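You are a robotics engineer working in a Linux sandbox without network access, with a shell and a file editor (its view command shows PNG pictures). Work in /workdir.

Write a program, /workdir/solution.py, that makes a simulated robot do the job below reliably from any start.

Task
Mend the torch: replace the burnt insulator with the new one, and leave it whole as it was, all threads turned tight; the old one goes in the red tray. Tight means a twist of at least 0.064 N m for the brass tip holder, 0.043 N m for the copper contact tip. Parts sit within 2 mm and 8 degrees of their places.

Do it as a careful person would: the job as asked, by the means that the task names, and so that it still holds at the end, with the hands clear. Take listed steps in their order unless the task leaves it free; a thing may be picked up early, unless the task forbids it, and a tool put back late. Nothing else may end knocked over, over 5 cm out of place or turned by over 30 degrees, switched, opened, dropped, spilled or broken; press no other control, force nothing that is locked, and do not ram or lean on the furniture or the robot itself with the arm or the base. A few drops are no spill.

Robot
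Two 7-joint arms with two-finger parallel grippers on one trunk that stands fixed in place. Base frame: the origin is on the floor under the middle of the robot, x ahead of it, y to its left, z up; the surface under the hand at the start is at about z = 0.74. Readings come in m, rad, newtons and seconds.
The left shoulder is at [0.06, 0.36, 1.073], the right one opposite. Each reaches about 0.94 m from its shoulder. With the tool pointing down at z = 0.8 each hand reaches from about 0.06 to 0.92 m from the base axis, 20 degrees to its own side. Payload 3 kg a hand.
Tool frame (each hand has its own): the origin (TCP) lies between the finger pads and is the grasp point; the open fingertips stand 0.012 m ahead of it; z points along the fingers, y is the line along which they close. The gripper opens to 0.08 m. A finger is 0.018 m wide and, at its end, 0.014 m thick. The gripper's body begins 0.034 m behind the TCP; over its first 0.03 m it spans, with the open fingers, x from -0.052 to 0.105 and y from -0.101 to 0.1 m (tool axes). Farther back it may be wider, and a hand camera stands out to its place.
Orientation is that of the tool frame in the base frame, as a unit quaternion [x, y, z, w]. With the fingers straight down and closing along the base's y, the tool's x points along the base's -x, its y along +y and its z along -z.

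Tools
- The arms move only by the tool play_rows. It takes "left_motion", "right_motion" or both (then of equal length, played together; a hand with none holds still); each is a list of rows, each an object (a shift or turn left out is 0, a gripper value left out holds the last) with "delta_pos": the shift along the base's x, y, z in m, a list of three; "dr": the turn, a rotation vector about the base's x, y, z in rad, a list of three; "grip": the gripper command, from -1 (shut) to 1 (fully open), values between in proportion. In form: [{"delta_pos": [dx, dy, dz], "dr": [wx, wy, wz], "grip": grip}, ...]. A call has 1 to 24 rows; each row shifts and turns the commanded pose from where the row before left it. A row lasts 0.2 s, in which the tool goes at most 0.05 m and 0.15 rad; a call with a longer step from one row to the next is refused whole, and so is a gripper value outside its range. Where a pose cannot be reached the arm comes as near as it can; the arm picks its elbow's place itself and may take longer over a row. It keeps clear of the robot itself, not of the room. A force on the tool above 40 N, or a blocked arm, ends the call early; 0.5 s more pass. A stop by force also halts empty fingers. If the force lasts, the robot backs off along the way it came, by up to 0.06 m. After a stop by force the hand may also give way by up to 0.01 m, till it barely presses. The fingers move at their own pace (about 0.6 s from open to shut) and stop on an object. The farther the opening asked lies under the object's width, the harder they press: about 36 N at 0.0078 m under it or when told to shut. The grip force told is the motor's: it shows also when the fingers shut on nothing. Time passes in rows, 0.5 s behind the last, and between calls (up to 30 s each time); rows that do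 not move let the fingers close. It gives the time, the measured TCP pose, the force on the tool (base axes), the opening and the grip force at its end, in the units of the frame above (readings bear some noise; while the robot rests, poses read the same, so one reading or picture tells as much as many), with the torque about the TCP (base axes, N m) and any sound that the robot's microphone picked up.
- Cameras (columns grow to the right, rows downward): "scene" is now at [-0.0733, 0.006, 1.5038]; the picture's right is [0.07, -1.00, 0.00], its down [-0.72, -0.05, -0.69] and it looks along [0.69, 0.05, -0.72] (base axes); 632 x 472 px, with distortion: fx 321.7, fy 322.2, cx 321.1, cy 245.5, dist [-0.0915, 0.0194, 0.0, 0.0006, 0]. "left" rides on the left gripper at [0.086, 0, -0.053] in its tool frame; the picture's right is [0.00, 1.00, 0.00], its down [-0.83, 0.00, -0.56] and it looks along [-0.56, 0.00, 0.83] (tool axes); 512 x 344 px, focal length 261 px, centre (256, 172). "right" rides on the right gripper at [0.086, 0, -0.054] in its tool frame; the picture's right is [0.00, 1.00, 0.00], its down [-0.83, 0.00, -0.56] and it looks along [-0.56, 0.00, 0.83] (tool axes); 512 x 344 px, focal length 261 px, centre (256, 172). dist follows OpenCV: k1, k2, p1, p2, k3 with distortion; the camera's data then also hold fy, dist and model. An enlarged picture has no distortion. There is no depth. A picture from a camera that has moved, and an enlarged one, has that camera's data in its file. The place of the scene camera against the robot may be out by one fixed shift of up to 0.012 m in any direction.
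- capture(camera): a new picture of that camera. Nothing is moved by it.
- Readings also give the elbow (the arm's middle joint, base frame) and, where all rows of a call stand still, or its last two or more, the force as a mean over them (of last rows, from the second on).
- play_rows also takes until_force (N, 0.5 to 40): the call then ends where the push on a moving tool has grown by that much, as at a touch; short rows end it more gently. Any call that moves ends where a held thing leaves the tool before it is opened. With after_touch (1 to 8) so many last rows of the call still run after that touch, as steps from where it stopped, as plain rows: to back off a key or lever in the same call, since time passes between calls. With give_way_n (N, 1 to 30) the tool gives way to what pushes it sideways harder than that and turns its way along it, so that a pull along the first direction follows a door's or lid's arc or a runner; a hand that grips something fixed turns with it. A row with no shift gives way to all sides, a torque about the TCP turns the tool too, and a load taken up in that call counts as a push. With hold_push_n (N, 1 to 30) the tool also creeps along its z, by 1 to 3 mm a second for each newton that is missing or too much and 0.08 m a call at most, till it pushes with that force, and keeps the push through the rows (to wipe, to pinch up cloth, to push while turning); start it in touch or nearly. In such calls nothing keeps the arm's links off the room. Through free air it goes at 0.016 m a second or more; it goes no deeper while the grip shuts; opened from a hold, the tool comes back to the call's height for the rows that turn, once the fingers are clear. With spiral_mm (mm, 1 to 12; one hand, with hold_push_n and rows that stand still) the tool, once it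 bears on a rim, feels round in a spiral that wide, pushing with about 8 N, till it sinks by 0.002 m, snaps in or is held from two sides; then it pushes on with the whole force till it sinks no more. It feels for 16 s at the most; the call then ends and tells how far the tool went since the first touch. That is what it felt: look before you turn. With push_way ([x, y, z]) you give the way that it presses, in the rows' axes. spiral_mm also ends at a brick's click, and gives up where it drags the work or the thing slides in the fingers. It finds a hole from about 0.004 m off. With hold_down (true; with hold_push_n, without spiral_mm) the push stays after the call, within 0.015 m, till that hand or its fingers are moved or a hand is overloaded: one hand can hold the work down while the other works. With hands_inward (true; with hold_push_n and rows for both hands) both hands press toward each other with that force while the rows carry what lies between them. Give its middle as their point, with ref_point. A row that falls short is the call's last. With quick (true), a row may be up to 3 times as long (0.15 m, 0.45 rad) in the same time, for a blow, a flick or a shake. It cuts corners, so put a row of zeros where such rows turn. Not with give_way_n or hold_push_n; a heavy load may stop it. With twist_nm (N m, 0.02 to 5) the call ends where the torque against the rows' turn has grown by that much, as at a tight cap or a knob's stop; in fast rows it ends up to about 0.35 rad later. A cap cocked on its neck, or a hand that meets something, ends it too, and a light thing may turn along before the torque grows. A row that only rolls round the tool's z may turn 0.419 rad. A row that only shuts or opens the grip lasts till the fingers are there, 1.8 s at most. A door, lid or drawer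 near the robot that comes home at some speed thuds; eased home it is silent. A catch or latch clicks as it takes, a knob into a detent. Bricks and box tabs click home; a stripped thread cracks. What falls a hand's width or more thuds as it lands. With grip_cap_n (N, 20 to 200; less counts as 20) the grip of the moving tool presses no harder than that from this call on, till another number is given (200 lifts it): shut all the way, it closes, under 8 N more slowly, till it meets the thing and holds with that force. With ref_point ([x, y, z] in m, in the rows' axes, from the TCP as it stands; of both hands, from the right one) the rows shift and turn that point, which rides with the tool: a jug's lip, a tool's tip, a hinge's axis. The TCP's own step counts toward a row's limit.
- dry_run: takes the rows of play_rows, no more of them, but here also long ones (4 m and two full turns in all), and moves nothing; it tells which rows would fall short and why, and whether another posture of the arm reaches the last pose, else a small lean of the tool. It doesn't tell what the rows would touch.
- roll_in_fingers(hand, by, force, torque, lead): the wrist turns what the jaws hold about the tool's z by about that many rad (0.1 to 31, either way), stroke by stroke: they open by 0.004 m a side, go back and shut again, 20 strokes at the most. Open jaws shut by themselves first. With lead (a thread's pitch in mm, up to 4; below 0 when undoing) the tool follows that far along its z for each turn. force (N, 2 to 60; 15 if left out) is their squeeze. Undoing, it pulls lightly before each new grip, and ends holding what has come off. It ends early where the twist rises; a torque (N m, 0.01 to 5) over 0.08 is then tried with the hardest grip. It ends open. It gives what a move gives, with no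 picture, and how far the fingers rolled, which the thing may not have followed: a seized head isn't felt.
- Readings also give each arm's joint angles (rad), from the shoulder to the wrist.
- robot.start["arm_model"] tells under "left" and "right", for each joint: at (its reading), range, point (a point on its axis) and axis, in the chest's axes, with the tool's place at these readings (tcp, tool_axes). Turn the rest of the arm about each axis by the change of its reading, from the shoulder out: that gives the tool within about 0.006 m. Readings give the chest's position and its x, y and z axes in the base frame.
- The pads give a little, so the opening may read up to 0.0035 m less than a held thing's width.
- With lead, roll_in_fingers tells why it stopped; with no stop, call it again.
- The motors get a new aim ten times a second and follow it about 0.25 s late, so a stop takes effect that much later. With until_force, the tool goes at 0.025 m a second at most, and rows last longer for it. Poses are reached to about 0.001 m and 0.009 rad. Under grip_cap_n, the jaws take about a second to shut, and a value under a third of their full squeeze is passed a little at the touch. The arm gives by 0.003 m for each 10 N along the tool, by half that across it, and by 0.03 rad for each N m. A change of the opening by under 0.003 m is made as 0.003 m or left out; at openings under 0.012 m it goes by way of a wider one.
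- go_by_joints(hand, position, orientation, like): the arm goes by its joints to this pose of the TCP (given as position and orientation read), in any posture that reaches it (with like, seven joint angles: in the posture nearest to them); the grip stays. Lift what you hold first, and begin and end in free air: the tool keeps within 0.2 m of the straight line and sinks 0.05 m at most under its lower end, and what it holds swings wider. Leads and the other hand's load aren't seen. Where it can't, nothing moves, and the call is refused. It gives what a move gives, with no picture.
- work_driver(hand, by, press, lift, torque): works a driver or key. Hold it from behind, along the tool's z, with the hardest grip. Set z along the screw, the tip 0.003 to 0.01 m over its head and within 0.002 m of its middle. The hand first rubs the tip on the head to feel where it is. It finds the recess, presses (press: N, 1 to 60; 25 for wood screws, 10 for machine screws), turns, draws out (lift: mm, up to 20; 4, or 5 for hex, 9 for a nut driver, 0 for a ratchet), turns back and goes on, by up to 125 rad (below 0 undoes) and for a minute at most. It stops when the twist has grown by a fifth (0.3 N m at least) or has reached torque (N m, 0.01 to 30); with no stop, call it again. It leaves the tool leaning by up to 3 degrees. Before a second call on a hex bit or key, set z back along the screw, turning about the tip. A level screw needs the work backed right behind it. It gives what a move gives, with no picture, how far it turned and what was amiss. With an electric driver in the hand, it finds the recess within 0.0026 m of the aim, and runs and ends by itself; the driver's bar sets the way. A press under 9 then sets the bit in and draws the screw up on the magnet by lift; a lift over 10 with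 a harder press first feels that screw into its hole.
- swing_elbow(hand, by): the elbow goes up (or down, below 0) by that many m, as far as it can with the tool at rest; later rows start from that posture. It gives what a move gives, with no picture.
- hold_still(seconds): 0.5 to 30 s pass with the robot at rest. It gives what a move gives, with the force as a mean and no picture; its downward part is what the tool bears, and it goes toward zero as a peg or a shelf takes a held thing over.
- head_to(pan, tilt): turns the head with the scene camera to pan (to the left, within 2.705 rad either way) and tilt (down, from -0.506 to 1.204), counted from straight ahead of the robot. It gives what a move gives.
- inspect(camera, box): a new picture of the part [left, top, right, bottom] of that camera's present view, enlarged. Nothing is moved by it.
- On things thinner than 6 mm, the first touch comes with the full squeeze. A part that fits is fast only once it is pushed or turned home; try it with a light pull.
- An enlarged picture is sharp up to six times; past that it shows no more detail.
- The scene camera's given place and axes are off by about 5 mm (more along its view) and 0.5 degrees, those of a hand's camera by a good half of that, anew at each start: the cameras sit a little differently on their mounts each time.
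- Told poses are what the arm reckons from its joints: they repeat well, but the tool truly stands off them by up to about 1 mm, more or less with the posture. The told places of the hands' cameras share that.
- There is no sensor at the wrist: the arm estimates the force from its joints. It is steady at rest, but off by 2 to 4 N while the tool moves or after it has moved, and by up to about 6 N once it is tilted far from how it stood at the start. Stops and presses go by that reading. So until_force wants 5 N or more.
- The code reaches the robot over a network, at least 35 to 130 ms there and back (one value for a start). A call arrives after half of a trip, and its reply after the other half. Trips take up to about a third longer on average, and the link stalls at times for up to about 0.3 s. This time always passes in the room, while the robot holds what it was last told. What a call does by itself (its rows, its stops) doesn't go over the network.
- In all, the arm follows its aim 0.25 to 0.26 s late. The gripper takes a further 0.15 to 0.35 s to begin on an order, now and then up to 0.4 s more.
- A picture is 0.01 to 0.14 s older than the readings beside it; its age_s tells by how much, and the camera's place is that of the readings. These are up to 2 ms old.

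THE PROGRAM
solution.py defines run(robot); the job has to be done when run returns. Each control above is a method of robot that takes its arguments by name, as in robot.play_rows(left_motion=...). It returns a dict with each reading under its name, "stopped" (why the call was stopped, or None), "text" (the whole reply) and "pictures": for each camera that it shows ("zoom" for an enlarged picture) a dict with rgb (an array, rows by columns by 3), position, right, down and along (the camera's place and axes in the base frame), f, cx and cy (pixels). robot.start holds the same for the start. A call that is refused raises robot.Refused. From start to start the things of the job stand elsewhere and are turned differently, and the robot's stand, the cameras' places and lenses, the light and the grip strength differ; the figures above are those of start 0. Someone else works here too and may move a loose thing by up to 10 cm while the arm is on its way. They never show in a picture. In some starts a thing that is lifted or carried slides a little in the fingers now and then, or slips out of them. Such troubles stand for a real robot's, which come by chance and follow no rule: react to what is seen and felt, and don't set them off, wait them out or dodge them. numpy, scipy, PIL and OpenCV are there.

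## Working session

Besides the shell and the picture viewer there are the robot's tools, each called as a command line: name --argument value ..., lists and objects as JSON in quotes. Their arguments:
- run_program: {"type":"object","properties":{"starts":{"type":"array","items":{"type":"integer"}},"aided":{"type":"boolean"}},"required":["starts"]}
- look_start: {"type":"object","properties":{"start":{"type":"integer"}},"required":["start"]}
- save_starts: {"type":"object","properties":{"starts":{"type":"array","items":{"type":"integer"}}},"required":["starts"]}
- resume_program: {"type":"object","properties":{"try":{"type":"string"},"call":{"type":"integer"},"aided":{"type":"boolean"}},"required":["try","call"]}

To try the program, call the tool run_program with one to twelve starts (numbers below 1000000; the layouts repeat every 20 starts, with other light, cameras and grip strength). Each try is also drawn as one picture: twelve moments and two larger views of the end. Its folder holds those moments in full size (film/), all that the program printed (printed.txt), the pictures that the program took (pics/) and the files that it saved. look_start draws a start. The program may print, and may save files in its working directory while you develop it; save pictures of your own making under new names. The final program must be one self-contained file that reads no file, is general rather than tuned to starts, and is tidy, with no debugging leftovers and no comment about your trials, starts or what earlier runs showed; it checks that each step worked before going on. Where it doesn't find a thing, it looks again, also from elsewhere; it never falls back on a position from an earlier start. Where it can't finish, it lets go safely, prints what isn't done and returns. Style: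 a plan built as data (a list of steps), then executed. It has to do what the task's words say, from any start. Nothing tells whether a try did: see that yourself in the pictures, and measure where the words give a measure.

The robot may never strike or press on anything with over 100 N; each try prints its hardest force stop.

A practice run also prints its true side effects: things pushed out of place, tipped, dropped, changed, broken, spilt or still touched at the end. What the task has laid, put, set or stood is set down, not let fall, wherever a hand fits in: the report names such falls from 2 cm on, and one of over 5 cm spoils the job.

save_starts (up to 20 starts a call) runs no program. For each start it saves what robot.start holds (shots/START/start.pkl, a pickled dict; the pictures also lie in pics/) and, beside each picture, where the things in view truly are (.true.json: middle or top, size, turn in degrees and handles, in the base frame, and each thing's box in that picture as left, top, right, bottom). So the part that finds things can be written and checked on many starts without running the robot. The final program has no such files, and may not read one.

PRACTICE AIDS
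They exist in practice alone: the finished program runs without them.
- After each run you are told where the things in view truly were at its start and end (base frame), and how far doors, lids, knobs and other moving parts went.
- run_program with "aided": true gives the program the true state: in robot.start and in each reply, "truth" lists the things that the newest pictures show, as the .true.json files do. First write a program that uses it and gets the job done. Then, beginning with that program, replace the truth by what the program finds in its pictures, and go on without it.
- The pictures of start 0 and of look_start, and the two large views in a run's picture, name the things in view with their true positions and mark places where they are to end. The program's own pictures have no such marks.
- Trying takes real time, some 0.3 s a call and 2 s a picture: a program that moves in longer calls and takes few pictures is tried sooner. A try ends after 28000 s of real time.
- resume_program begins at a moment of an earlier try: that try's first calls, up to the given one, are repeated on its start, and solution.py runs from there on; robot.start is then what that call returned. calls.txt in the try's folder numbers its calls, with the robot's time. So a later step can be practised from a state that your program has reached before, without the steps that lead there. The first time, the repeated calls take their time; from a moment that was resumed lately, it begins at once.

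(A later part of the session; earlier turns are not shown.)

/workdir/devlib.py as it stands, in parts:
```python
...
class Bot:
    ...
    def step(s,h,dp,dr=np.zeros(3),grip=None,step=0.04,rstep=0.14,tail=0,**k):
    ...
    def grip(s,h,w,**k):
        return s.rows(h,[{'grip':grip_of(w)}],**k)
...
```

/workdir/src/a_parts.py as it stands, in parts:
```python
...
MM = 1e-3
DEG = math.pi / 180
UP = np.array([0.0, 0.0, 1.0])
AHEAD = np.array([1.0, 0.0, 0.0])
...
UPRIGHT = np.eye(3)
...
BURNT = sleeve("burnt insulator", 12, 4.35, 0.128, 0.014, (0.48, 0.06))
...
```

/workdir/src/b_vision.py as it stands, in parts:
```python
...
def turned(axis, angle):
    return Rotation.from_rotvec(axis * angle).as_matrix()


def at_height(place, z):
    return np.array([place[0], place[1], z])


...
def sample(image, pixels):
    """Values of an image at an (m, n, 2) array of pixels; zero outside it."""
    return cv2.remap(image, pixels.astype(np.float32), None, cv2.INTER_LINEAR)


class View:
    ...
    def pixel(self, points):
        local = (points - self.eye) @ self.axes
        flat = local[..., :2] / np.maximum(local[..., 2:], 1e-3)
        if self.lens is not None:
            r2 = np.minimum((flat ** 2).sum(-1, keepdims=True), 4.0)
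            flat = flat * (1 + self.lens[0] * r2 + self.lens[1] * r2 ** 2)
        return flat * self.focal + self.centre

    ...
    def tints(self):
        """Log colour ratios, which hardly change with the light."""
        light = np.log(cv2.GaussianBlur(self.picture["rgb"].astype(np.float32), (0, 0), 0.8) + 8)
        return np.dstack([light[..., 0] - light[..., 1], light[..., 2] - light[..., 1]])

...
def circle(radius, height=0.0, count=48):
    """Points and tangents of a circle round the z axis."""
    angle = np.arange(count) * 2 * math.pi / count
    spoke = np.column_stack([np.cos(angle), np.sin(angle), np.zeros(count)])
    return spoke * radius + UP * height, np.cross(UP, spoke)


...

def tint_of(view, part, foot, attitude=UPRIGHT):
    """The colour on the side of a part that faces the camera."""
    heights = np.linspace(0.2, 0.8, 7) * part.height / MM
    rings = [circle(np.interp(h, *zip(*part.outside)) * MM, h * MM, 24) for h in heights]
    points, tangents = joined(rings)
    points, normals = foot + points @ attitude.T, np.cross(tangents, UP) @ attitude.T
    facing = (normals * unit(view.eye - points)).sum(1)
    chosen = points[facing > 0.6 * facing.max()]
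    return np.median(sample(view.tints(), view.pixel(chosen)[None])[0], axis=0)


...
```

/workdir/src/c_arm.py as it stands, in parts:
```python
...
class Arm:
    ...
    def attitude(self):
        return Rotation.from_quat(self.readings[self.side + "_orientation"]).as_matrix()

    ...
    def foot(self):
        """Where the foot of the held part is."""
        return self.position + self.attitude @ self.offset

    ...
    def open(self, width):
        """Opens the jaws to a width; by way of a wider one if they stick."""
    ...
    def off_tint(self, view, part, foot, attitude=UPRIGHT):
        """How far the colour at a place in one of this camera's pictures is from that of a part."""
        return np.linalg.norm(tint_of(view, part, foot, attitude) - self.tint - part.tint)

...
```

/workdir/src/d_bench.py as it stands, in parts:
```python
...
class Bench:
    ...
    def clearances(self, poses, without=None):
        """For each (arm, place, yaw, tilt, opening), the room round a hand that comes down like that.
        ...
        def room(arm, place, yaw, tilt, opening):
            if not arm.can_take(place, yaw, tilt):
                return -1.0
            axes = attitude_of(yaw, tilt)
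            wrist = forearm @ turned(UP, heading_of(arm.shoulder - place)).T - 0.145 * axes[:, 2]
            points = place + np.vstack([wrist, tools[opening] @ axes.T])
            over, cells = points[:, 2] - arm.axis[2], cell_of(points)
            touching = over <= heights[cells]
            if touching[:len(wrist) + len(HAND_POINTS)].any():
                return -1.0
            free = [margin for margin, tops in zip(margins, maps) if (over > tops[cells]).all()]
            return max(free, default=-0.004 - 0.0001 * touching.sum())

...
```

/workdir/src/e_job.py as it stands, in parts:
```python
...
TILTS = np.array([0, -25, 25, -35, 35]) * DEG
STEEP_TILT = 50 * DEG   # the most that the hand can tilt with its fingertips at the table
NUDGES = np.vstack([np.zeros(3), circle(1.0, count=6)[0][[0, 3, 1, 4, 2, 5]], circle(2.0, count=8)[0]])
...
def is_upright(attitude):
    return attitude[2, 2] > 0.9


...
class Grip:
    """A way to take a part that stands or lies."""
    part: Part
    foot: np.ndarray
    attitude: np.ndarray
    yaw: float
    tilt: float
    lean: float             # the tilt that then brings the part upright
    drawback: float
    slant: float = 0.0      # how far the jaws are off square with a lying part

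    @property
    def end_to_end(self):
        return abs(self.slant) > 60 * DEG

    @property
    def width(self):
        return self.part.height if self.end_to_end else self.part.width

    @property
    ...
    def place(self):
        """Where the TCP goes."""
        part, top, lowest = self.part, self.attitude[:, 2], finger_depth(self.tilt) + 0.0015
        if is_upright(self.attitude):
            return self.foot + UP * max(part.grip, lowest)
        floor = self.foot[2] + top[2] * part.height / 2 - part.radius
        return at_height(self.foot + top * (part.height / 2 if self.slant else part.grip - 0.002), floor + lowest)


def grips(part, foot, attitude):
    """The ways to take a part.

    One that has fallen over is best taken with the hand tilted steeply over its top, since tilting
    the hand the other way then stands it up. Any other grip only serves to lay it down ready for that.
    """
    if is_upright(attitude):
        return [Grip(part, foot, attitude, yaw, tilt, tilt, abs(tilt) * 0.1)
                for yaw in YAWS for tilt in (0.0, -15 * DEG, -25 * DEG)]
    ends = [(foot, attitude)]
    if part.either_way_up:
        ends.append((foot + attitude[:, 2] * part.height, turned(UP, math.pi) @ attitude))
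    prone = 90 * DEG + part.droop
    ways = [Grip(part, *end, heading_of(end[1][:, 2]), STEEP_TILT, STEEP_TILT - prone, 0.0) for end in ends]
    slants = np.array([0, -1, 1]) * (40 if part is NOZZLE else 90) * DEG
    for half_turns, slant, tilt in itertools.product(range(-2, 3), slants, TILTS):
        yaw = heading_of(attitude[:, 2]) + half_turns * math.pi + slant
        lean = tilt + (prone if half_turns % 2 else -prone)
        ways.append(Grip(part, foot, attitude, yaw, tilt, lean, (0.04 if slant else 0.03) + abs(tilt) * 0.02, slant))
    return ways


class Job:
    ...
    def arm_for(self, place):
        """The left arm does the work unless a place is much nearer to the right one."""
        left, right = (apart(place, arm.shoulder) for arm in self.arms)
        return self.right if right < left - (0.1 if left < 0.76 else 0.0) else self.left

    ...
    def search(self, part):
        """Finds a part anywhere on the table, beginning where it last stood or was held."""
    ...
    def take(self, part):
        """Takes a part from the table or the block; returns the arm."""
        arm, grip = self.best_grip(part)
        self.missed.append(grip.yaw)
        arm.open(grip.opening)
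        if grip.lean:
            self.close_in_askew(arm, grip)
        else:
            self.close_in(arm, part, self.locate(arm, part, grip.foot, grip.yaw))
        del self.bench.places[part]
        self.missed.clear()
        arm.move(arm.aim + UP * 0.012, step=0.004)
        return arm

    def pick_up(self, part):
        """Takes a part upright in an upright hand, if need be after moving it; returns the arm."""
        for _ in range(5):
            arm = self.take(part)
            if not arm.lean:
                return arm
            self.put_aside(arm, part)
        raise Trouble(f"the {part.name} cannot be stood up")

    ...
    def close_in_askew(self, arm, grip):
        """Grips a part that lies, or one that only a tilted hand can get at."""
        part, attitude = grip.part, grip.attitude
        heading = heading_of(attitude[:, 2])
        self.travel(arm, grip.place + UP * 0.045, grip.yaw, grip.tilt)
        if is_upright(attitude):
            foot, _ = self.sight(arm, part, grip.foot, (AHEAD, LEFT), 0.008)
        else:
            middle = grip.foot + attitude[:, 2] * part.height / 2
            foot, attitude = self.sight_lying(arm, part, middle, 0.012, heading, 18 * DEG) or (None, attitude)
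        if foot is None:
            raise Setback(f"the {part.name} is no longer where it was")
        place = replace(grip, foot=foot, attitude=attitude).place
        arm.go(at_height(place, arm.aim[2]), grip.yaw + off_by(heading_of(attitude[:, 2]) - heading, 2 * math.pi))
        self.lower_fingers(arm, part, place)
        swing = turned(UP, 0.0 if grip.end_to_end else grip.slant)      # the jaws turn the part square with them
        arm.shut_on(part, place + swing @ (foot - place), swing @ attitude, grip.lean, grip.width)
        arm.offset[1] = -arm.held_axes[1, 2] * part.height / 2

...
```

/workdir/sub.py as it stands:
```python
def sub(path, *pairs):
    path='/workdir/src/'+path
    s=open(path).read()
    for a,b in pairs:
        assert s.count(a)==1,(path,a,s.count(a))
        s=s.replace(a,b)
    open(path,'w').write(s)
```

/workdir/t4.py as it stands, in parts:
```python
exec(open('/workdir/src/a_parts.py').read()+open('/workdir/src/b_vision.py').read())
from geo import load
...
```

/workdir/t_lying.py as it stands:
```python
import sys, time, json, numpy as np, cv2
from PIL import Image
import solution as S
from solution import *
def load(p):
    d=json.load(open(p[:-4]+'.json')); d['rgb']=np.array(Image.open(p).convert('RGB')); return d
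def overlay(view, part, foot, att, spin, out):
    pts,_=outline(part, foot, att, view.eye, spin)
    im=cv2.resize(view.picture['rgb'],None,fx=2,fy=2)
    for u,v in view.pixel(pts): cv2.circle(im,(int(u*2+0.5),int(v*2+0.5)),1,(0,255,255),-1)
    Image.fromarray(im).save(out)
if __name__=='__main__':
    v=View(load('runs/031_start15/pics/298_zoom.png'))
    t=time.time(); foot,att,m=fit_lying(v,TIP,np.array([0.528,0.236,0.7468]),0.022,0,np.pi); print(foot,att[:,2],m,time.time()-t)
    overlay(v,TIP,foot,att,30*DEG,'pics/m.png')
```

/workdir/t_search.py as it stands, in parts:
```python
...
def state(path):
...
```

run_program --starts '[60,61,62,64,67,68,69,70]' --aided true

```text
start 60: the program ran to its end; ended at 1678 s after 1166 calls; force stops 1, the hardest at 40 N; side effects: none; picture: runs/053_start60/film.png
truly, at the start (base frame, m): new insulator middle [0.547, 0.157, 0.746], turned 47.0 degrees; copper contact tip middle [0.55, 0.02, 0.927], turned -90.0 degrees; silver nozzle middle [0.55, 0.02, 0.897], turned -90.0 degrees; mig scrap top [0.537, -0.125, 0.744], turned 152.0 degrees; red tray middle [0.537, -0.125, 0.752], turned 152.0 degrees; grooved yellow roller middle [0.525, 0.33, 0.746], turned -90.0 degrees; long plain rib middle [0.602, -0.49, 0.77], turned -90.0 degrees; grooved yellow roller middle [0.593, 0.33, 0.746], turned -90.0 degrees
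truly, at the end (base frame, m): silver nozzle middle [0.55, 0.02, 0.897], turned -165.0 degrees; burnt insulator middle [0.542, -0.126, 0.75], turned 143.0 degrees; mig scrap top [0.537, -0.125, 0.744], turned 152.0 degrees; grooved blue roller middle [0.525, 0.47, 0.746], turned -90.0 degrees; plain black roller middle [0.525, 0.4, 0.746], turned -90.0 degrees; long plain rib middle [0.602, -0.49, 0.77], turned -90.0 degrees
Trying again: dropped on purpose.
Trying again: dropped on purpose.
Trying again: dropped on purpose.
Trying again: the brass tip holder has left the left hand.
Trying again: the white gas diffuser is no longer where it stood.
The torch is mended.
calls 1166 time 1677.9 real 1115

start 61: the program ran to its end; ended at 1255 s after 882 calls; force stops 0; side effects: none; picture: runs/053_start61/film.png
truly, at the start (base frame, m): new insulator middle [0.671, 0.208, 0.746], turned 147.0 degrees; silver nozzle middle [0.6, 0.12, 0.897], turned -90.0 degrees; mig scrap top [0.555, 0.051, 0.744], turned -154.0 degrees; long plain rib middle [0.652, -0.39, 0.77], turned -90.0 degrees
truly, at the end (base frame, m): copper contact tip middle [0.6, 0.12, 0.927], turned 179.0 degrees; silver nozzle middle [0.6, 0.12, 0.897], turned -90.0 degrees; burnt insulator middle [0.56, 0.053, 0.75], turned -45.0 degrees; mig scrap top [0.555, 0.051, 0.744], turned -154.0 degrees
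Trying again: dropped on purpose.
Trying again: dropped on purpose.
Trying again: the right arm does not reach [0.47 0.18 1.  ].
The torch is mended.
calls 882 time 1254.6 real 750

start 62: the program ran to its end; ended at 868 s after 559 calls; force stops 0; side effects: none; picture: runs/053_start62/film.png
truly, at the start (base frame, m): new insulator middle [0.554, -0.243, 0.746], turned 84.0 degrees; silver nozzle middle [0.55, -0.08, 0.897], turned -90.0 degrees; mig scrap top [0.471, -0.06, 0.744], turned 44.0 degrees; long plain rib middle [0.602, -0.59, 0.77], turned -90.0 degrees; long holed plate middle [0.654, -0.59, 0.77], turned -90.0 degrees
truly, at the end (base frame, m): new insulator middle [0.554, -0.243, 0.746], turned 84.0 degrees; blue spacer ring middle [0.504, -0.091, 0.748], turned 8.0 degrees; white gas diffuser middle [0.402, 0.026, 0.75], turned -120.0 degrees; brass tip holder middle [0.447, 0.061, 0.755], turned -164.0 degrees; copper contact tip middle [0.573, 0.095, 0.761], turned 120.0 degrees; silver nozzle middle [0.4, 0.309, 0.787], turned 143.0 degrees; burnt insulator middle [0.55, -0.08, 0.874], turned -90.0 degrees; mig scrap top [0.471, -0.06, 0.744], turned 44.0 degrees; grooved blue roller middle [0.525, 0.37, 0.746], turned -90.0 degrees
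Trying again: dropped on purpose.
Trying again: dropped on purpose.
Trying again: the blue spacer ring is not to be found.
Trying again: the blue spacer ring is not to be found.
Trying again: the blue spacer ring is not to be found.
Trying again: the blue spacer ring is not to be found.
Trying again: the blue spacer ring is not to be found.
Trying again: the blue spacer ring is not to be found.
Trying again: the blue spacer ring is not to be found.
Trying again: the blue spacer ring is not to be found.
Trying again: the blue spacer ring is not to be found.
Stopped: too many setbacks. Not done: lift off the spacer; put the burnt insulator in the tray; fit the new insulator; fit the spacer; screw the tip holder tight; fit the diffuser; screw the contact tip tight; push the nozzle on; check the tray; take the hands away
calls 559 time 867.9 real 531

start 64: the program ran to its end; ended at 1865 s after 1241 calls; force stops 0; side effects: none; picture: runs/053_start64/film.png
truly, at the start (base frame, m): new insulator middle [0.534, 0.049, 0.746], turned 3.0 degrees; copper contact tip middle [0.55, 0.12, 0.927], turned -90.0 degrees; silver nozzle middle [0.55, 0.12, 0.897], turned -90.0 degrees; mig scrap top [0.57, -0.048, 0.744], turned -63.0 degrees; red tray middle [0.57, -0.048, 0.752], turned -63.0 degrees; torch leaflet middle [0.898, 0.095, 0.873], turned -90.0 degrees
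truly, at the end (base frame, m): silver nozzle middle [0.55, 0.12, 0.898], turned -90.0 degrees; burnt insulator middle [0.576, -0.047, 0.75], turned -120.0 degrees; mig scrap top [0.57, -0.048, 0.744], turned -63.0 degrees; plain black roller middle [0.525, 0.5, 0.746], turned -90.0 degrees; grooved yellow roller middle [0.525, 0.43, 0.746], turned -90.0 degrees; grooved blue roller middle [0.525, 0.57, 0.746], turned -90.0 degrees
Trying again: dropped on purpose.
Trying again: the copper contact tip has not stayed where it was put.
Trying again: dropped on purpose.
Trying again: the brass tip holder has left the left hand.
Trying again: the brass tip holder has left the left hand.
Trying again: the right arm does not reach [0.4  0.16 1.  ].
Trying again: the new insulator is not between the fingers.
Trying again: the new insulator is not between the fingers.
Trying again: the new insulator is not between the fingers.
Trying again: the new insulator has slid in the fingers.
Trying again: the white gas diffuser is no longer where it stood.
The torch is mended.
calls 1241 time 1865.2 real 1209

start 67: the program ran to its end; ended at 811 s after 533 calls; force stops 0; side effects: mig burnt was dropped, not set down; picture: runs/053_start67/film.png
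truly, at the start (base frame, m): new insulator middle [0.558, -0.006, 0.746], turned 0.0 degrees; copper contact tip middle [0.6, -0.08, 0.927], turned -90.0 degrees; silver nozzle middle [0.6, -0.08, 0.897], turned -90.0 degrees; mig scrap top [0.678, -0.253, 0.744], turned -90.0 degrees; grooved yellow roller middle [0.575, 0.23, 0.746], turned -90.0 degrees; grooved yellow roller middle [0.643, 0.23, 0.746], turned -90.0 degrees; plain black roller middle [0.575, 0.3, 0.746], turned -90.0 degrees; grooved blue roller middle [0.643, 0.3, 0.746], turned -90.0 degrees; red axle cap middle [0.711, 0.3, 0.746], turned -90.0 degrees
truly, at the end (base frame, m): new insulator middle [0.558, -0.006, 0.746], turned 0.0 degrees; blue spacer ring middle [0.427, 0.009, 0.744], turned -75.0 degrees; white gas diffuser middle [0.481, 0.002, 0.75], turned -93.0 degrees; brass tip holder middle [0.471, 0.052, 0.755], turned 15.0 degrees; copper contact tip middle [0.623, 0.096, 0.761], turned -60.0 degrees; silver nozzle middle [0.451, 0.31, 0.787], turned -90.0 degrees; burnt insulator middle [0.417, 0.323, 0.749], turned -127.0 degrees; mig scrap top [0.678, -0.253, 0.744], turned -90.0 degrees
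Trying again: dropped on purpose.
Trying again: dropped on purpose.
Trying again: something is in the way of the fingers at the brass tip holder.
Trying again: dropped on purpose.
Stopped: there is no room for the hand at the burnt insulator. Not done: put the burnt insulator in the tray; fit the new insulator; fit the spacer; screw the tip holder tight; fit the diffuser; screw the contact tip tight; push the nozzle on; check the tray; take the hands away
calls 533 time 811.0 real 473

start 68: the program ran to its end; ended at 1740 s after 1120 calls; force stops 0; side effects: none; picture: runs/053_start68/film.png
truly, at the start (base frame, m): new insulator middle [0.499, -0.026, 0.746], turned 130.0 degrees; copper contact tip middle [0.55, 0.02, 0.927], turned -90.0 degrees; silver nozzle middle [0.55, 0.02, 0.897], turned -90.0 degrees; mig scrap top [0.605, -0.151, 0.744], turned -81.0 degrees; grooved yellow roller middle [0.525, 0.33, 0.746], turned -90.0 degrees; grooved yellow roller middle [0.593, 0.33, 0.746], turned -90.0 degrees
truly, at the end (base frame, m): silver nozzle middle [0.55, 0.02, 0.897], turned 9.0 degrees; burnt insulator middle [0.613, -0.15, 0.75], turned -73.0 degrees; mig scrap top [0.607, -0.151, 0.744], turned -81.0 degrees; grooved blue roller middle [0.525, 0.47, 0.746], turned -90.0 degrees; plain black roller middle [0.525, 0.4, 0.746], turned -90.0 degrees
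Trying again: dropped on purpose.
Trying again: the silver nozzle has left the left hand.
Trying again: dropped on purpose.
Trying again: dropped on purpose.
Trying again: the burnt insulator has left the right hand.
Trying again: the copper contact tip has slid in the fingers.
The torch is mended.
calls 1120 time 1739.7 real 1106

start 69: the program ran to its end; ended at 777 s after 497 calls; force stops 0; side effects: none; picture: runs/053_start69/film.png
truly, at the start (base frame, m): new insulator middle [0.675, -0.034, 0.746], turned 74.0 degrees; copper contact tip middle [0.55, 0.12, 0.927], turned -90.0 degrees; silver nozzle middle [0.55, 0.12, 0.897], turned -90.0 degrees; mig scrap top [0.45, 0.043, 0.744], turned 154.0 degrees; grooved yellow roller middle [0.525, 0.43, 0.746], turned -90.0 degrees; grooved yellow roller middle [0.593, 0.43, 0.746], turned -90.0 degrees; plain black roller middle [0.525, 0.5, 0.746], turned -90.0 degrees; grooved blue roller middle [0.593, 0.5, 0.746], turned -90.0 degrees; red axle cap middle [0.661, 0.5, 0.746], turned -90.0 degrees; grooved blue roller middle [0.525, 0.57, 0.746], turned -90.0 degrees; plain black roller middle [0.593, 0.57, 0.746], turned -90.0 degrees; long plain rib middle [0.602, -0.39, 0.77], turned -90.0 degrees
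truly, at the end (base frame, m): new insulator middle [0.675, -0.034, 0.746], turned 74.0 degrees; blue spacer ring middle [0.55, 0.12, 0.884], turned -90.0 degrees; white gas diffuser middle [0.427, 0.2, 0.75], turned -109.0 degrees; brass tip holder middle [0.477, 0.027, 0.752], turned 151.0 degrees; copper contact tip middle [0.573, 0.295, 0.761], turned -59.0 degrees; silver nozzle middle [0.399, 0.51, 0.787], turned -91.0 degrees; burnt insulator middle [0.55, 0.12, 0.874], turned -90.0 degrees; mig scrap top [0.455, 0.036, 0.744], turned 152.0 degrees; plain black roller middle [0.525, 0.5, 0.746], turned -90.0 degrees; grooved yellow roller middle [0.525, 0.43, 0.746], turned -90.0 degrees; grooved blue roller middle [0.525, 0.57, 0.746], turned -90.0 degrees
Trying again: dropped on purpose.
Trying again: dropped on purpose.
Trying again: the brass tip holder is not to be found.
Trying again: something is in the way of the fingers at the brass tip holder.
Trying again: something is in the way of the fingers at the brass tip holder.
Trying again: something is in the way of the fingers at the brass tip holder.
Trying again: something is in the way of the fingers at the brass tip holder.
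Trying again: something is in the way of the fingers at the brass tip holder.
Trying again: something is in the way of the fingers at the brass tip holder.
Trying again: something is in the way of the fingers at the brass tip holder.
Trying again: something is in the way of the fingers at the brass tip holder.
Stopped: too many setbacks. Not done: unscrew the tip holder; lift off the spacer; put the burnt insulator in the tray; fit the new insulator; fit the spacer; screw the tip holder tight; fit the diffuser; screw the contact tip tight; push the nozzle on; check the tray; take the hands away
calls 497 time 777.1 real 472

start 70: the program ran to its end; ended at 1278 s after 864 calls; force stops 0; side effects: none; picture: runs/053_start70/film.png
truly, at the start (base frame, m): new insulator middle [0.53, 0.012, 0.746], turned 7.0 degrees; copper contact tip middle [0.6, -0.03, 0.927], turned -90.0 degrees; silver nozzle middle [0.6, -0.03, 0.897], turned -90.0 degrees; mig scrap top [0.611, -0.224, 0.744], turned 161.0 degrees; grooved yellow roller middle [0.643, 0.28, 0.746], turned -90.0 degrees; grooved yellow roller middle [0.575, 0.28, 0.746], turned -90.0 degrees; grooved blue roller middle [0.643, 0.35, 0.746], turned -90.0 degrees; plain black roller middle [0.575, 0.35, 0.746], turned -90.0 degrees
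truly, at the end (base frame, m): silver nozzle middle [0.6, -0.03, 0.897], turned -178.0 degrees; burnt insulator middle [0.615, -0.225, 0.75], turned 107.0 degrees; mig scrap top [0.611, -0.224, 0.744], turned 161.0 degrees
Trying again: dropped on purpose.
Trying again: dropped on purpose.
Trying again: dropped on purpose.
Trying again: the new insulator is no longer where it stood.
The torch is mended.
calls 864 time 1277.9 real 744
```

```bash
cd /workdir && grep -n -A22 "lift off the spacer" runs/053_start62/log.txt | cut -c1-200; echo; grep -n -A34 "unscrew the tip holder" runs/053_start69/log.txt | grep -v pull | cut -c1-200
```

```text
61:== [376] t=562.1 lift off the spacer
62-[382] sight ring @[549.9 -78.9 880.8] err=[-0.1 1.1 0.8] tilt=0 yaw=-90.0 match=0.47 tint=0.1 moved=[ 0. 0.62 -5.87]
63-   [394] heard: thud
64-DROPPED [('blue space', [0.504, -0.091, 0.748], 8.0, 0)]
65-[396] SLIP why=dropped on purpose
66-[402] identify ring @[504.2 -90.8 744. ] err=[ 0.2 0.2 -0. ] tilt=0 yaw=8.0 match=[0.68] up=1.0 tint=1.31 out=True
67-[406] identify ring @[536.8 553.4 748.6] err=[ 32.2 648.4 0.6] tilt=0 yaw=8.0 match=[0.1 0.22] up=0.0 tint=1.06 out=True
68-[408] identify ring @[612.9 614.9 748.6] err=[105. 705. 0.6] tilt=0 yaw=8.0 match=[0.12 0.2 ] up=0.0 tint=1.26 out=True
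69-[410] identify ring @[586.7 428.9 748.6] err=[ 82.4 515.9 0.6] tilt=0 yaw=8.0 match=[0.1 0.3] up=0.0 tint=1.11 out=True
70-[416] SLIP why=the blue spacer ring is not to be found
71-[421] identify ring @[504.2 -90.6 744. ] err=[ 0.2 0.4 -0. ] tilt=0 yaw=8.0 match=[0.67] up=1.0 tint=1.32 out=True
72-[427] SLIP why=the blue spacer ring is not to be found
73-[433] identify ring @[504.4 -90.5 744. ] err=[ 0.4 0.5 -0. ] tilt=0 yaw=8.0 match=[0.68] up=1.0 tint=1.33 out=True
74-[440] SLIP why=the blue spacer ring is not to be found
75-[445] identify ring @[504.3 -90.8 744. ] err=[ 0.3 0.2 -0. ] tilt=0 yaw=8.0 match=[0.68] up=1.0 tint=1.29 out=True
76-[452] identify ring @[419.9 -10.5 748.6] err=[-81.3 77.6 0.6] tilt=0 yaw=8.0 match=[0.05 0.19] up=0.0 tint=1.17 out=True
77-[456] identify ring @[ 826.4 -345.6 749. ] err=[ 321.5 -250.7 1. ] tilt=0 yaw=8.0 match=[0.1 0.45] up=0.0 tint=1.05 out=True
78-[460] identify ring @[587.4 428.7 748.6] err=[ 82.6 515.8 0.6] tilt=0 yaw=8.0 match=[0.1 0.31] up=0.0 tint=1.11 out=True
79-[460] SLIP why=the blue spacer ring is not to be found
80-[465] identify ring @[661.5 481.5 748.6] err=[157.1 568.5 0.6] tilt=0 yaw=8.0 match=[0.07 0.2 ] up=0.0 tint=1.13 out=True
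81-[467] identify ring @[536.2 552.5 748.6] err=[ 32. 647.5 0.6] tilt=0 yaw=8.0 match=[0.1 0.3] up=0.0 tint=1.06 out=True
82-[469] identify ring @[853.8 271.8 748.6] err=[349.5 366.8 0.6] tilt=0 yaw=8.0 match=[0.09 0.34] up=0.0 tint=1.1 out=True
83-[474] identify ring @[504.6 -90.8 744. ] err=[ 0.6 0.2 -0. ] tilt=0 yaw=8.0 match=[0.67] up=1.0 tint=1.36 out=True

47:== [282] t=413.5 unscrew the tip holder
48-[287] sight holder @[550.5 119.3 890. ] err=[ 0.5 -0.7 2. ] tilt=0 yaw=-90.0 match=0.57 tint=0.02 moved=[ 0. -0.16 -2.53]
55-   [346] heard: thud
56-DROPPED [('brass tip ', [0.474, 0.038, 0.752], 153.0, 100)]
57-[348] SLIP why=dropped on purpose
58-[354] identify holder @[487.2 44.9 755.4] err=[ 0.8 -1.3 1.6] tilt=100 yaw=153.0 match=[0.15 0.44] up=-0.12 tint=0.44 out=True
59-[362] identify holder @[521.9 426. 741.6] err=[ 47.9 388. 4.6] tilt=100 yaw=153.0 match=[0.26 0.11] up=1.0 tint=0.89 out=True
60-[364] identify holder @[589.8 425.4 741.6] err=[115.8 387.4 4.6] tilt=100 yaw=153.0 match=[0.22 0.16] up=1.0 tint=0.96 out=False
61-[366] identify holder @[584.4 307.2 751.4] err=[ 95.5 269.2 -2.4] tilt=100 yaw=153.0 match=[0.22 0.26] up=-0.12 tint=0.58 out=True
62-[368] identify holder @[614.9 307. 741.6] err=[140.9 269. 4.6] tilt=100 yaw=153.0 match=[0.21 0.19] up=1.0 tint=0.62 out=True
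63-[368] SLIP why=the brass tip holder is not to be found
64-[373] identify holder @[487.4 44.6 755.4] err=[ 1.3 -2.2 1.6] tilt=100 yaw=153.0 match=[0.15 0.45] up=-0.12 tint=0.35 out=True
65-[375] room holder @[478.1 37.9 759.1] room=-10.9 pose=[36. 0.] opening=31.5 arm=left
66-[379] lying holder @[487.1 44. 755.4] err=[ 0.6 -2.2 1.6] tilt=100 yaw=153.0 match=0.33 tint=0.34 heading=-147.0
67-[382] SLIP why=something is in the way of the fingers at the brass tip holder
68-[386] identify holder @[487.7 44. 755.4] err=[ 0.2 -2.1 1.6] tilt=100 yaw=152.0 match=[0.15 0.43] up=-0.12 tint=0.4 out=True
69-[389] room holder @[478.1 37.8 759.1] room=-10.9 pose=[33. 0.] opening=31.5 arm=left
70-[393] lying holder @[487.5 43.4 755.4] err=[-0. -2.7 1.6] tilt=100 yaw=152.0 match=0.31 tint=0.33 heading=-147.0
71-[396] SLIP why=something is in the way of the fingers at the brass tip holder
72-[400] identify holder @[488.2 44. 755.4] err=[ 0.7 -1.2 1.6] tilt=100 yaw=152.0 match=[0.15 0.44] up=-0.12 tint=0.43 out=True
73-[404] identify holder @[487.9 43.9 755.4] err=[ 0.4 -1.2 1.6] tilt=100 yaw=152.0 match=[0.15 0.44] up=-0.12 tint=0.41 out=True
74-[406] room holder @[478.3 37.7 761.8] room=-11.4 pose=[-147. 25.] opening=31.5 arm=left
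75-[413] lying holder @[487.4 45.2 755.4] err=[ 0.3 -0.5 1.6] tilt=100 yaw=152.0 match=0.39 tint=0.18 heading=-144.0
76-[416] SLIP why=something is in the way of the fingers at the brass tip holder
77-[422] identify holder @[488.6 43.1 755.4] err=[ 1.6 -2.6 1.6] tilt=100 yaw=152.0 match=[0.15 0.43] up=-0.12 tint=0.3 out=True
78-[424] room holder @[476.6 34.4 761.8] room=-7.4 pose=[-54. 25.] opening=44.0 arm=left
79-[429] lying holder @[488. 44.2 755.4] err=[ 0.8 -1.2 1.6] tilt=100 yaw=152.0 match=0.41 tint=0.41 heading=-145.5
80-[432] SLIP why=something is in the way of the fingers at the brass tip holder
81-[437] identify holder @[490.4 39.1 755.4] err=[ 0.7 -1.7 1.6] tilt=100 yaw=151.0 match=[0.14 0.44] up=-0.12 tint=0.43 out=True
```

View /workdir/runs/053_start62/film.png

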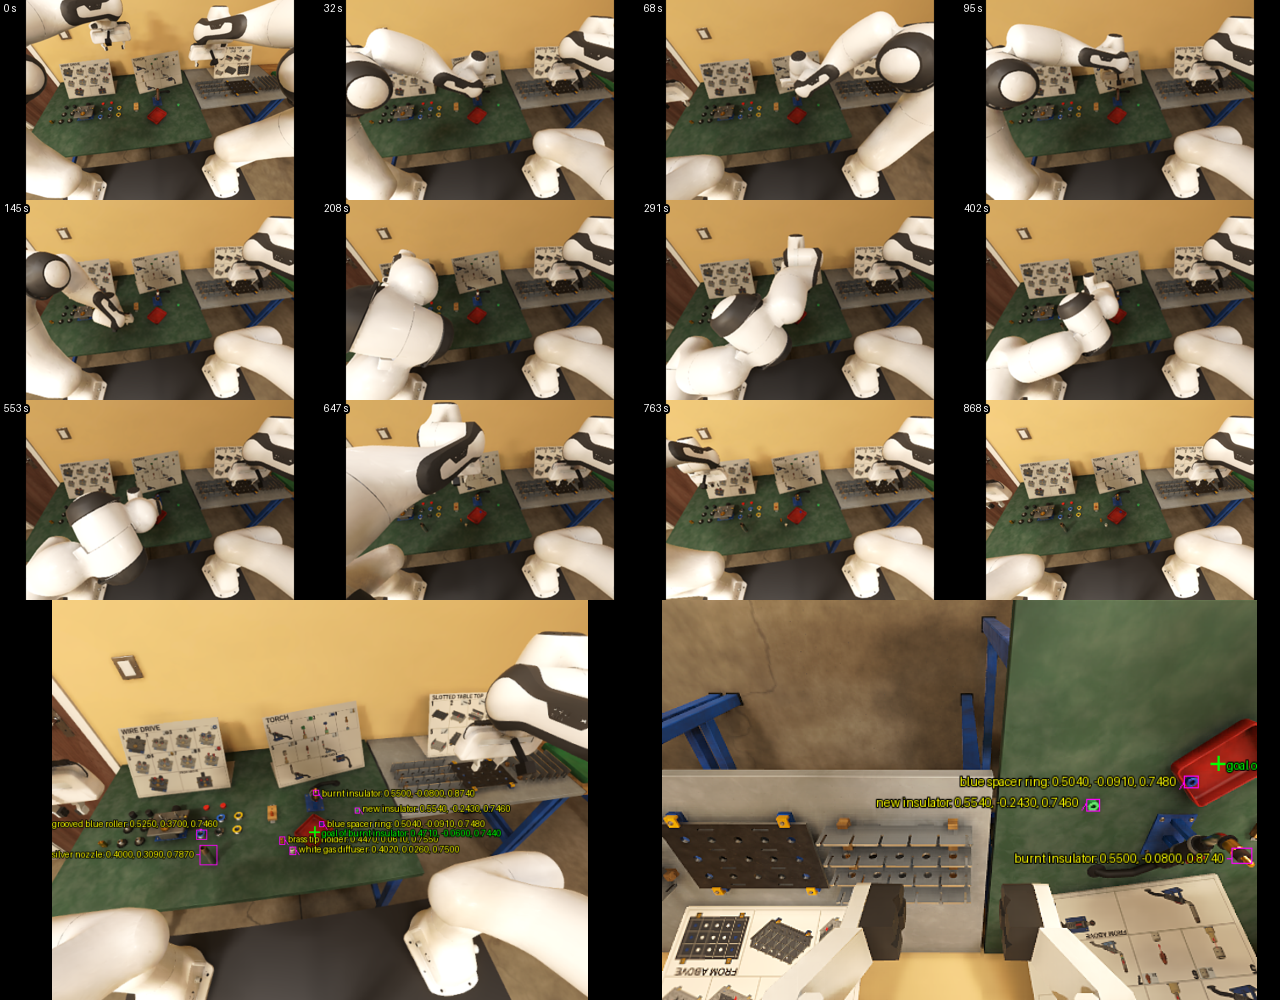

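```bash
cd /workdir && cat montage.py | head -20; ls runs/053_start62/pics | grep -E "^(4[0-9][0-9])_" | grep png | head -20; grep -n -E "^(40[0-9]) " runs/053_start62/calls.txt; ls runs/053_start69/pics | grep png | tail -40 | tr '\n' ' '
```

```text
import sys
from PIL import Image, ImageDraw
def montage(files, out, cols, crop=None, scale=1.0, labels=None):
    ims=[Image.open(f).convert('RGB') for f in files]
    if crop: ims=[i.crop(crop) for i in ims]
    if scale!=1: ims=[i.resize((int(i.width*scale),int(i.height*scale)),Image.LANCZOS) for i in ims]
    w=max(i.width for i in ims); h=max(i.height for i in ims)
    rows=(len(ims)+cols-1)//cols
    M=Image.new('RGB',(w*cols,h*rows))
    d=ImageDraw.Draw(M)
    for k,i in enumerate(ims):
        M.paste(i,((k%cols)*w,(k//cols)*h))
        d.text(((k%cols)*w+3,(k//cols)*h+3),labels[k] if labels else files[k][-22:],fill=(255,255,0))
    M.save(out)
if __name__=='__main__':
    montage(sys.argv[4:],sys.argv[1],int(sys.argv[2]),scale=float(sys.argv[3]))
411_left.png
421_zoom.png
427_zoom.png
442_left.png
445_left.png
448_zoom.png
453_zoom.png
455_zoom.png
457_zoom.png
459_left.png
463_right.png
466_right.png
468_zoom.png
470_right.png
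474_left.png
478_left.png
481_zoom.png
485_left.png
488_right.png
491_right.png
400:400 604.6 s play_rows
401:401 607.7 s play_rows
402:402 607.8 s inspect
403:403 608.8 s play_rows
404:404 611.8 s play_rows
405:405 613.7 s play_rows
406:406 613.8 s inspect
407:407 617.1 s play_rows
408:408 617.1 s inspect
409:409 620.7 s play_rows
323_zoom.png 328_zoom.png 393_left.png 396_left.png 399_zoom.png 402_left.png 405_right.png 408_zoom.png 410_zoom.png 412_zoom.png 414_zoom.png 418_left.png 420_zoom.png 422_left.png 426_zoom.png 433_zoom.png 437_left.png 441_zoom.png 448_zoom.png 450_left.png 452_zoom.png 454_left.png 462_zoom.png 471_zoom.png 473_left.png 478_zoom.png 487_zoom.png 489_left.png 491_zoom.png 493_left.png 497_zoom.png 505_zoom.png 507_left.png 512_zoom.png 519_zoom.png 521_left.png 529_zoom.png 538_zoom.png 540_left.png 544_zoom.png 
```

```bash
cd /workdir && python3 montage.py /tmp/m1.png 3 0.8 runs/053_start62/pics/{421_zoom,427_zoom,448_zoom}.png runs/053_start69/pics/{399_zoom,420_zoom,426_zoom}.png && python3 -c "
from PIL import Image; print(Image.open('/tmp/m1.png').size)"
```

```text
(1227, 550)
```

View /tmp/m1.png

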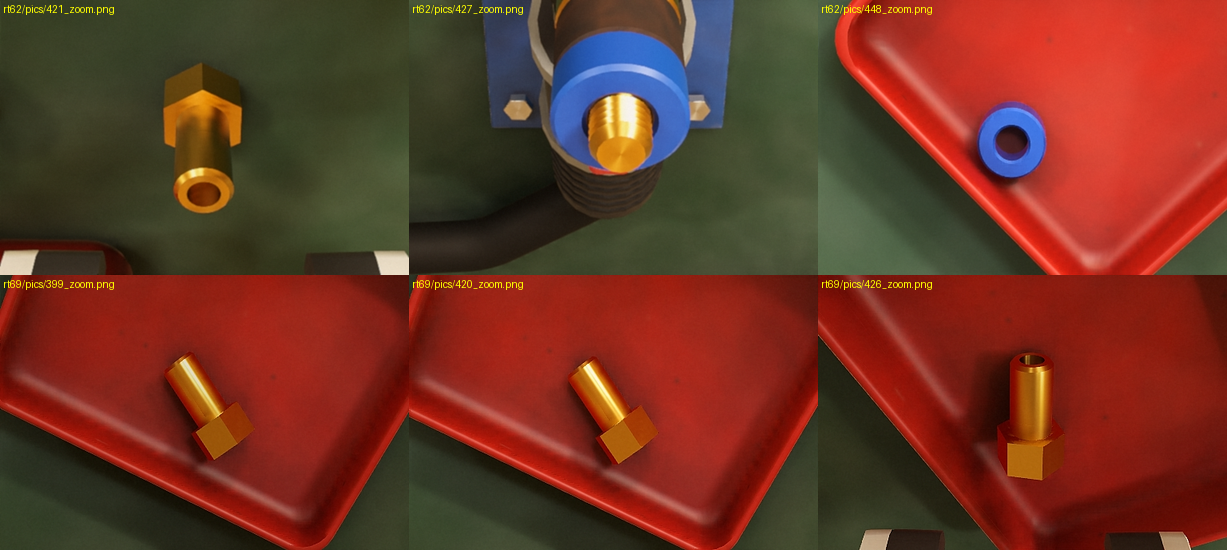

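```bash
cd /workdir && cat > /tmp/slips.py <<'E'
import glob,re,collections,os
seen=set(); total=set()
for f in sorted(glob.glob('runs/0[2-5]*/log.txt')):
    d=f.split('/')[1]; L=open(f).read().split('\n')
    if not any('find the torch' in l for l in L): continue
    st=int(d.split('start')[1]); total.add(d)
    ax=None; step=''
    for i,l in enumerate(L):
        if l.startswith('=='): step=l.split(' ',3)[-1]
        m=re.search(r'torch @\[(.*?)\]',l)
        if m: ax=list(map(float,m.group(1).split()))
        if 'SLIP' in l and 'has left' in l:
            n=int(re.match(r'\[(\d+)\]',l).group(1))
            pos=None
            jf=f.replace('log.txt','joints.txt')
            if os.path.exists(jf):
                for j in open(jf):
                    w=j.split()
                    if int(w[0])==n: pos=[float(x)*1e3 for x in (w[2:5] if 'left' in l else w[15:18])]
            nxt=[x for x in L[i+1:i+12] if 'identify' in x and 'out=True' in x or x.startswith('==')][:1]
            land=re.search(r'@\[(.*?)\]',nxt[0]) if nxt else None
            land=list(map(float,land.group(1).split())) if land else None
            up=re.search(r'up=(-?[\d.]+)',nxt[0]) if nxt else None
            print(d[:3],st,step[:22].ljust(22),l.split('why=the ')[1][:14].ljust(14), 'hand',[round(a-b) for a,b in zip(pos,ax[:2]+[740])] if pos and ax else None,'land',[round(a-b) for a,b in zip(land,ax[:2]+[740])] if land and ax else None, up.group(1) if up else '')
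print(len(total))
E
python3 /tmp/slips.py
```

```text
025 8 lift off the diffuser  white gas diff hand None land None 
025 8 lift off the diffuser  white gas diff hand None land None 
025 9 pull off the nozzle    silver nozzle  hand None land None 
031 19 pull off the nozzle    silver nozzle  hand [-132, 386, 83] land None 
032 19 lift off the spacer    blue spacer ri hand [77, 369, 14] land None 
033 19 screw the tip holder t brass tip hold hand [-95, 128, 267] land [-71, 154, 11] -0.12
033 19 fit the diffuser       white gas diff hand [-101, 76, 157] land [-100, 75, 1] 1.0
044 59 unscrew the tip holder brass tip hold hand [22, -4, 266] land None 
044 59 lift off the spacer    blue spacer ri hand [-119, 26, 181] land [-84, -11, 10] 0.0
044 7 push the nozzle on     silver nozzle  hand [-67, 189, 311] land [-87, 213, 14] 0.0
044 7 push the nozzle on     silver nozzle  hand [-108, 188, 311] land [-103, 234, 14] 0.0
050 1013 screw the tip holder t brass tip hold hand [-156, 82, 267] land [118, 432, 1] 1.0
050 1017 fit the new insulator  new insulator  hand [-2, 9, 265] land [-36, 58, 9] 0.0
053 60 screw the tip holder t brass tip hold hand [-121, 131, 26] land [-121, 131, 0] 1.0
053 64 unscrew the tip holder brass tip hold hand [-109, 136, 147] land [-47, 36, 1] 1.0
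053 64 unscrew the tip holder brass tip hold hand [-116, 274, 137] land [-95, 225, 11] -0.12
053 68 pull off the nozzle    silver nozzle  hand [-181, 423, 309] land [-129, 417, 12] 0.0
053 68 put the burnt insulato burnt insulato hand [-219, 456, 390] land [-41, -194, 9] 0.0
75
```

```bash
cd /workdir && cat > /tmp/p.py <<'E'
from sub import sub
sub('b_vision.py',
('''def tint_of(view, part, foot, attitude=UPRIGHT):
    """The colour on the side of a part that faces the camera."""
''','''def tints_of(view, part, foot, attitude=UPRIGHT):
    """The colours on the side of a part that faces the camera and on its top."""
'''),
('''    chosen = points[facing > 0.6 * facing.max()]
    return np.median(sample(view.tints(), view.pixel(chosen)[None])[0], axis=0)
''','''    side = points[facing > 0.6 * facing.max()]
    top = foot + circle((part.outside[-1][1] + part.bore[-1][1]) / 2 * MM, part.height, 24)[0] @ attitude.T
    return np.array([np.median(sample(view.tints(), view.pixel(face)[None])[0], axis=0) for face in (side, top)])
'''))
sub('c_arm.py',
("np.linalg.norm(tint_of(view, part, foot, attitude) - self.tint - part.tint)",
 "np.linalg.norm(tints_of(view, part, foot, attitude) - self.tint - part.tint, axis=1).min()"))
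sub('d_bench.py', ("default=-0.004 - 0.0001 * touching.sum())", "default=-0.004 - 0.0003 * touching.sum())"))
sub('e_job.py',
('''    slant: float = 0.0      # how far the jaws are off square with a lying part
''','''    slant: float = 0.0      # how far the jaws are off square with a lying part
    shift: float = 0.0      # how far they are off its middle, across the way they close
'''),
('''        if is_upright(self.attitude):
            return self.foot + UP * max(part.grip, lowest)
        floor = self.foot[2] + top[2] * part.height / 2 - part.radius
        return at_height(self.foot + top * (part.height / 2 if self.slant else part.grip - 0.002), floor + lowest)
''','''        foot = self.foot + turned(UP, self.yaw) @ AHEAD * self.shift
        if is_upright(self.attitude):
            return foot + UP * max(part.grip, lowest)
        floor = foot[2] + top[2] * part.height / 2 - part.radius
        return at_height(foot + top * (part.height / 2 if self.slant else part.grip - 0.002), floor + lowest)
'''),
('''    if is_upright(attitude):
        return [Grip(part, foot, attitude, yaw, tilt, tilt, abs(tilt) * 0.1)
                for yaw in YAWS for tilt in (0.0, -15 * DEG, -25 * DEG)]
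''','''    if is_upright(attitude):
        return [Grip(part, foot, attitude, yaw, tilt, tilt, abs(tilt) * 0.1 + 2 * abs(shift), 0.0, shift)
                for yaw in YAWS for tilt in (0.0, -15 * DEG, -25 * DEG) for shift in SHIFTS]
'''),
('''    for half_turns, slant, tilt in itertools.product(range(-2, 3), slants, TILTS):
''','''    for half_turns, slant, tilt, shift in itertools.product(range(-2, 3), slants, TILTS, SHIFTS):
'''),
('''        ways.append(Grip(part, foot, attitude, yaw, tilt, lean, (0.04 if slant else 0.03) + abs(tilt) * 0.02, slant))
''','''        drawback = (0.04 if slant else 0.03) + abs(tilt) * 0.02 + 2 * abs(shift)
        ways.append(Grip(part, foot, attitude, yaw, tilt, lean, drawback, slant, shift))
'''),
('''STEEP_TILT = ''','''SHIFTS = (0.0, -0.005, 0.005)
STEEP_TILT = '''),
('''        if grip.lean:
            self.close_in_askew''','''        if grip.lean or grip.shift:
            self.close_in_askew'''),
('''        """Takes a part upright in an upright hand, if need be after moving it; returns the arm."""''',
 '''        """Takes a part upright in the middle of an upright hand, if need be after moving it; returns the arm."""'''),
('''            if not arm.lean:
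                return arm
''','''            if not arm.lean and abs(arm.offset[0]) < 0.003:
                return arm
'''),
('''        """Grips a part that lies, or one that only a tilted hand can get at."""''',
 '''        """Grips a part that lies, or one that is too hemmed in for an upright hand over its middle."""'''),
)
E
python3 /tmp/p.py && ./build.sh && cat t_cover.py
```

```text
import sys, glob, itertools
from t_search import *
from multiprocessing import Pool
from PIL import ImageDraw
def trial(args):
    path, k = args
    job = state(path); job.missed=[]
    rng=np.random.default_rng(k)
    part=[NEW,SPACER,DIFFUSER,HOLDER,TIP,NOZZLE][k%6]
    job.bench.stack=[BURNT,SPACER,HOLDER,DIFFUSER,TIP,NOZZLE][:[0,1,3,2,4,5][k%6]]
    job.bench.places.pop(part,None)
    h=job.bench.heights()
    while True:
        r,a=rng.uniform(0.03,0.14),rng.uniform(0,2*np.pi)
        mid=job.left.axis+[r*np.cos(a),r*np.sin(a),part.radius]
        att=turned(UP,rng.uniform(-np.pi,np.pi))@turned(LEFT,90*DEG+part.droop)
        foot=mid-att[:,2]*part.height/2
        if h[cells_under(body_points(part,foot,att))].max()==0: break
    ways=list(itertools.product(job.arms,grips(part,foot,att)))
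    room=job.bench.clearances([(arm,g.place,g.yaw,g.tilt,g.opening) for arm,g in ways],part)
    sq=np.array([g.slant==0 for _,g in ways])
    return k%6, r, a, room[sq].max(), room.max()
if __name__=='__main__':
    paths=[sorted(glob.glob(f'runs/050_start{s}/state*'))[7] for s in (1017,1012,1014,1016,1018)]
    res=np.array(Pool(2).map(trial,[(paths[k%5],k) for k in range(600)]))
    for p in range(6):
        x=res[res[:,0]==p]; print(p,len(x),'square ok',(x[:,3]>=0).mean().round(2),'any ok',(x[:,4]>=0).mean().round(2),'brush',((x[:,4]<0)&(x[:,4]>-.5)).mean().round(2),'none',(x[:,4]<-.5).mean().round(2))
    im=Image.new('RGB',(620,620),'white'); d=ImageDraw.Draw(im)
    for p,r,a,_,room in res:
        u,v=310-r*np.sin(a)*2000,310-r*np.cos(a)*2000
        d.ellipse([u-4,v-4,u+4,v+4],fill='green' if room>=0 else 'orange' if room>-.5 else 'red')
    d.ellipse([285,285,335,335],outline='black'); im.save('pics/m.png')
```

```bash
cd /workdir && cat t_search.py | head -30; cat > t_choice.py <<'E'
import glob, itertools, time
from t_search import *
from multiprocessing import Pool
def trial(path):
    job = state(path); out=[]
    for part, place in job.bench.places.items():
        if part is BURNT: continue
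        t=time.time()
        nearest = job.arm_for(place[0])
        ways=list(itertools.product(job.arms,grips(part,*place)))
        poses=[(arm,g.place,g.yaw,g.tilt,g.opening) for arm,g in ways]
        room=job.bench.clearances(poses,part)
        merit=room-[g.drawback+0.02*(a is not nearest)+0.001*abs(g.yaw) for a,g in ways]
        a,g=ways[merit.argmax()]
        out.append((path.split('/')[1],part.name,a.side,round(room[merit.argmax()]*1e3,1),round(g.tilt/DEG),g.shift,round(time.time()-t,2)))
    return out
if __name__=='__main__':
    paths=[]
    for d in sorted(glob.glob('runs/050_*')+glob.glob('runs/044_*')):
        s=sorted(glob.glob(d+'/state*'))
        if len(s)>7: paths.append(s[7])
    res=sum(Pool(2).map(trial,paths),[])
    print(len(res), max(r[-1] for r in res))
    for r in res:
        if r[3]<8 or r[4] or r[5]: print(r)
E
python3 t_choice.py; python3 t_cover.py
```

```text
import sys, zlib, pickle, json, types, numpy as np, cv2
from PIL import Image
import solution as S
from solution import *
from t_lying import load
def state(path):
    st = S._unplain(pickle.loads(zlib.decompress(open(path,'rb').read())))
    job = Job.__new__(Job)
    arms=[]
    for a in ('left','right'):
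        arm = Arm.__new__(Arm); vars(arm).update(st[a]); arm.readings={a+'_opening':0.032}; arms.append(arm)
    job.left, job.right = job.arms = arms
    vars(job).update(st['job'])
    job.bench = Bench(st['bench']['axis'], st['bench']['heading']); vars(job.bench).update(st['bench'])
    return job
def top_of(job, arm, pic):
    view = View(load(pic), arm.mount)
    top = TopView(view, arm.axis[2] + 0.004, arm.tint, finger_mask(arm, view))
    job.bench.update(top)
    return top
def show(masks, out):
    im=np.dstack([m*255 for m in masks]).astype(np.uint8)[::-1,::-1]
    Image.fromarray(cv2.resize(im,None,fx=2,fy=2,interpolation=cv2.INTER_NEAREST)).save(out)
if __name__=='__main__':
    job=state('runs/032_start19/state_0613.pkl')
    known=job.bench.clutter & ~job.bench.tray
    top=top_of(job, job.left,'runs/032_start19/pics/687_left.png')
    print(job.suspects(SPACER, top, known, np.array([0.5,0.09,1])))
    part=SPACER
    tinted = top.tinted(part.tint, 0.15 + 0.3 * np.linalg.norm(part.tint)) & ~top.bare()
138 0.11
('044_start24', 'new insulator', 'left', np.float64(-4.9), 0, -0.005, 0.08)
('044_start28', 'new insulator', 'left', np.float64(0.0), 0, 0.0, 0.08)
('044_start29', 'copper contact tip', 'left', np.float64(4.0), 0, 0.0, 0.08)
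('044_start48', 'new insulator', 'left', np.float64(0.0), 0, 0.0, 0.08)
('050_start1016', 'new insulator', 'left', np.float64(4.0), 0, 0.0, 0.07)
('050_start1018', 'new insulator', 'left', np.float64(-4.9), 0, 0.0, 0.09)
('050_start1024', 'new insulator', 'right', np.float64(4.0), 0, 0.0, 0.08)
0 100 square ok 0.42 any ok 0.61 brush 0.09 none 0.3
1 100 square ok 0.56 any ok 0.66 brush 0.1 none 0.24
2 100 square ok 0.48 any ok 0.65 brush 0.09 none 0.26
3 100 square ok 0.5 any ok 0.65 brush 0.15 none 0.2
4 100 square ok 0.47 any ok 0.63 brush 0.15 none 0.22
5 100 square ok 0.49 any ok 0.78 brush 0.06 none 0.16
```

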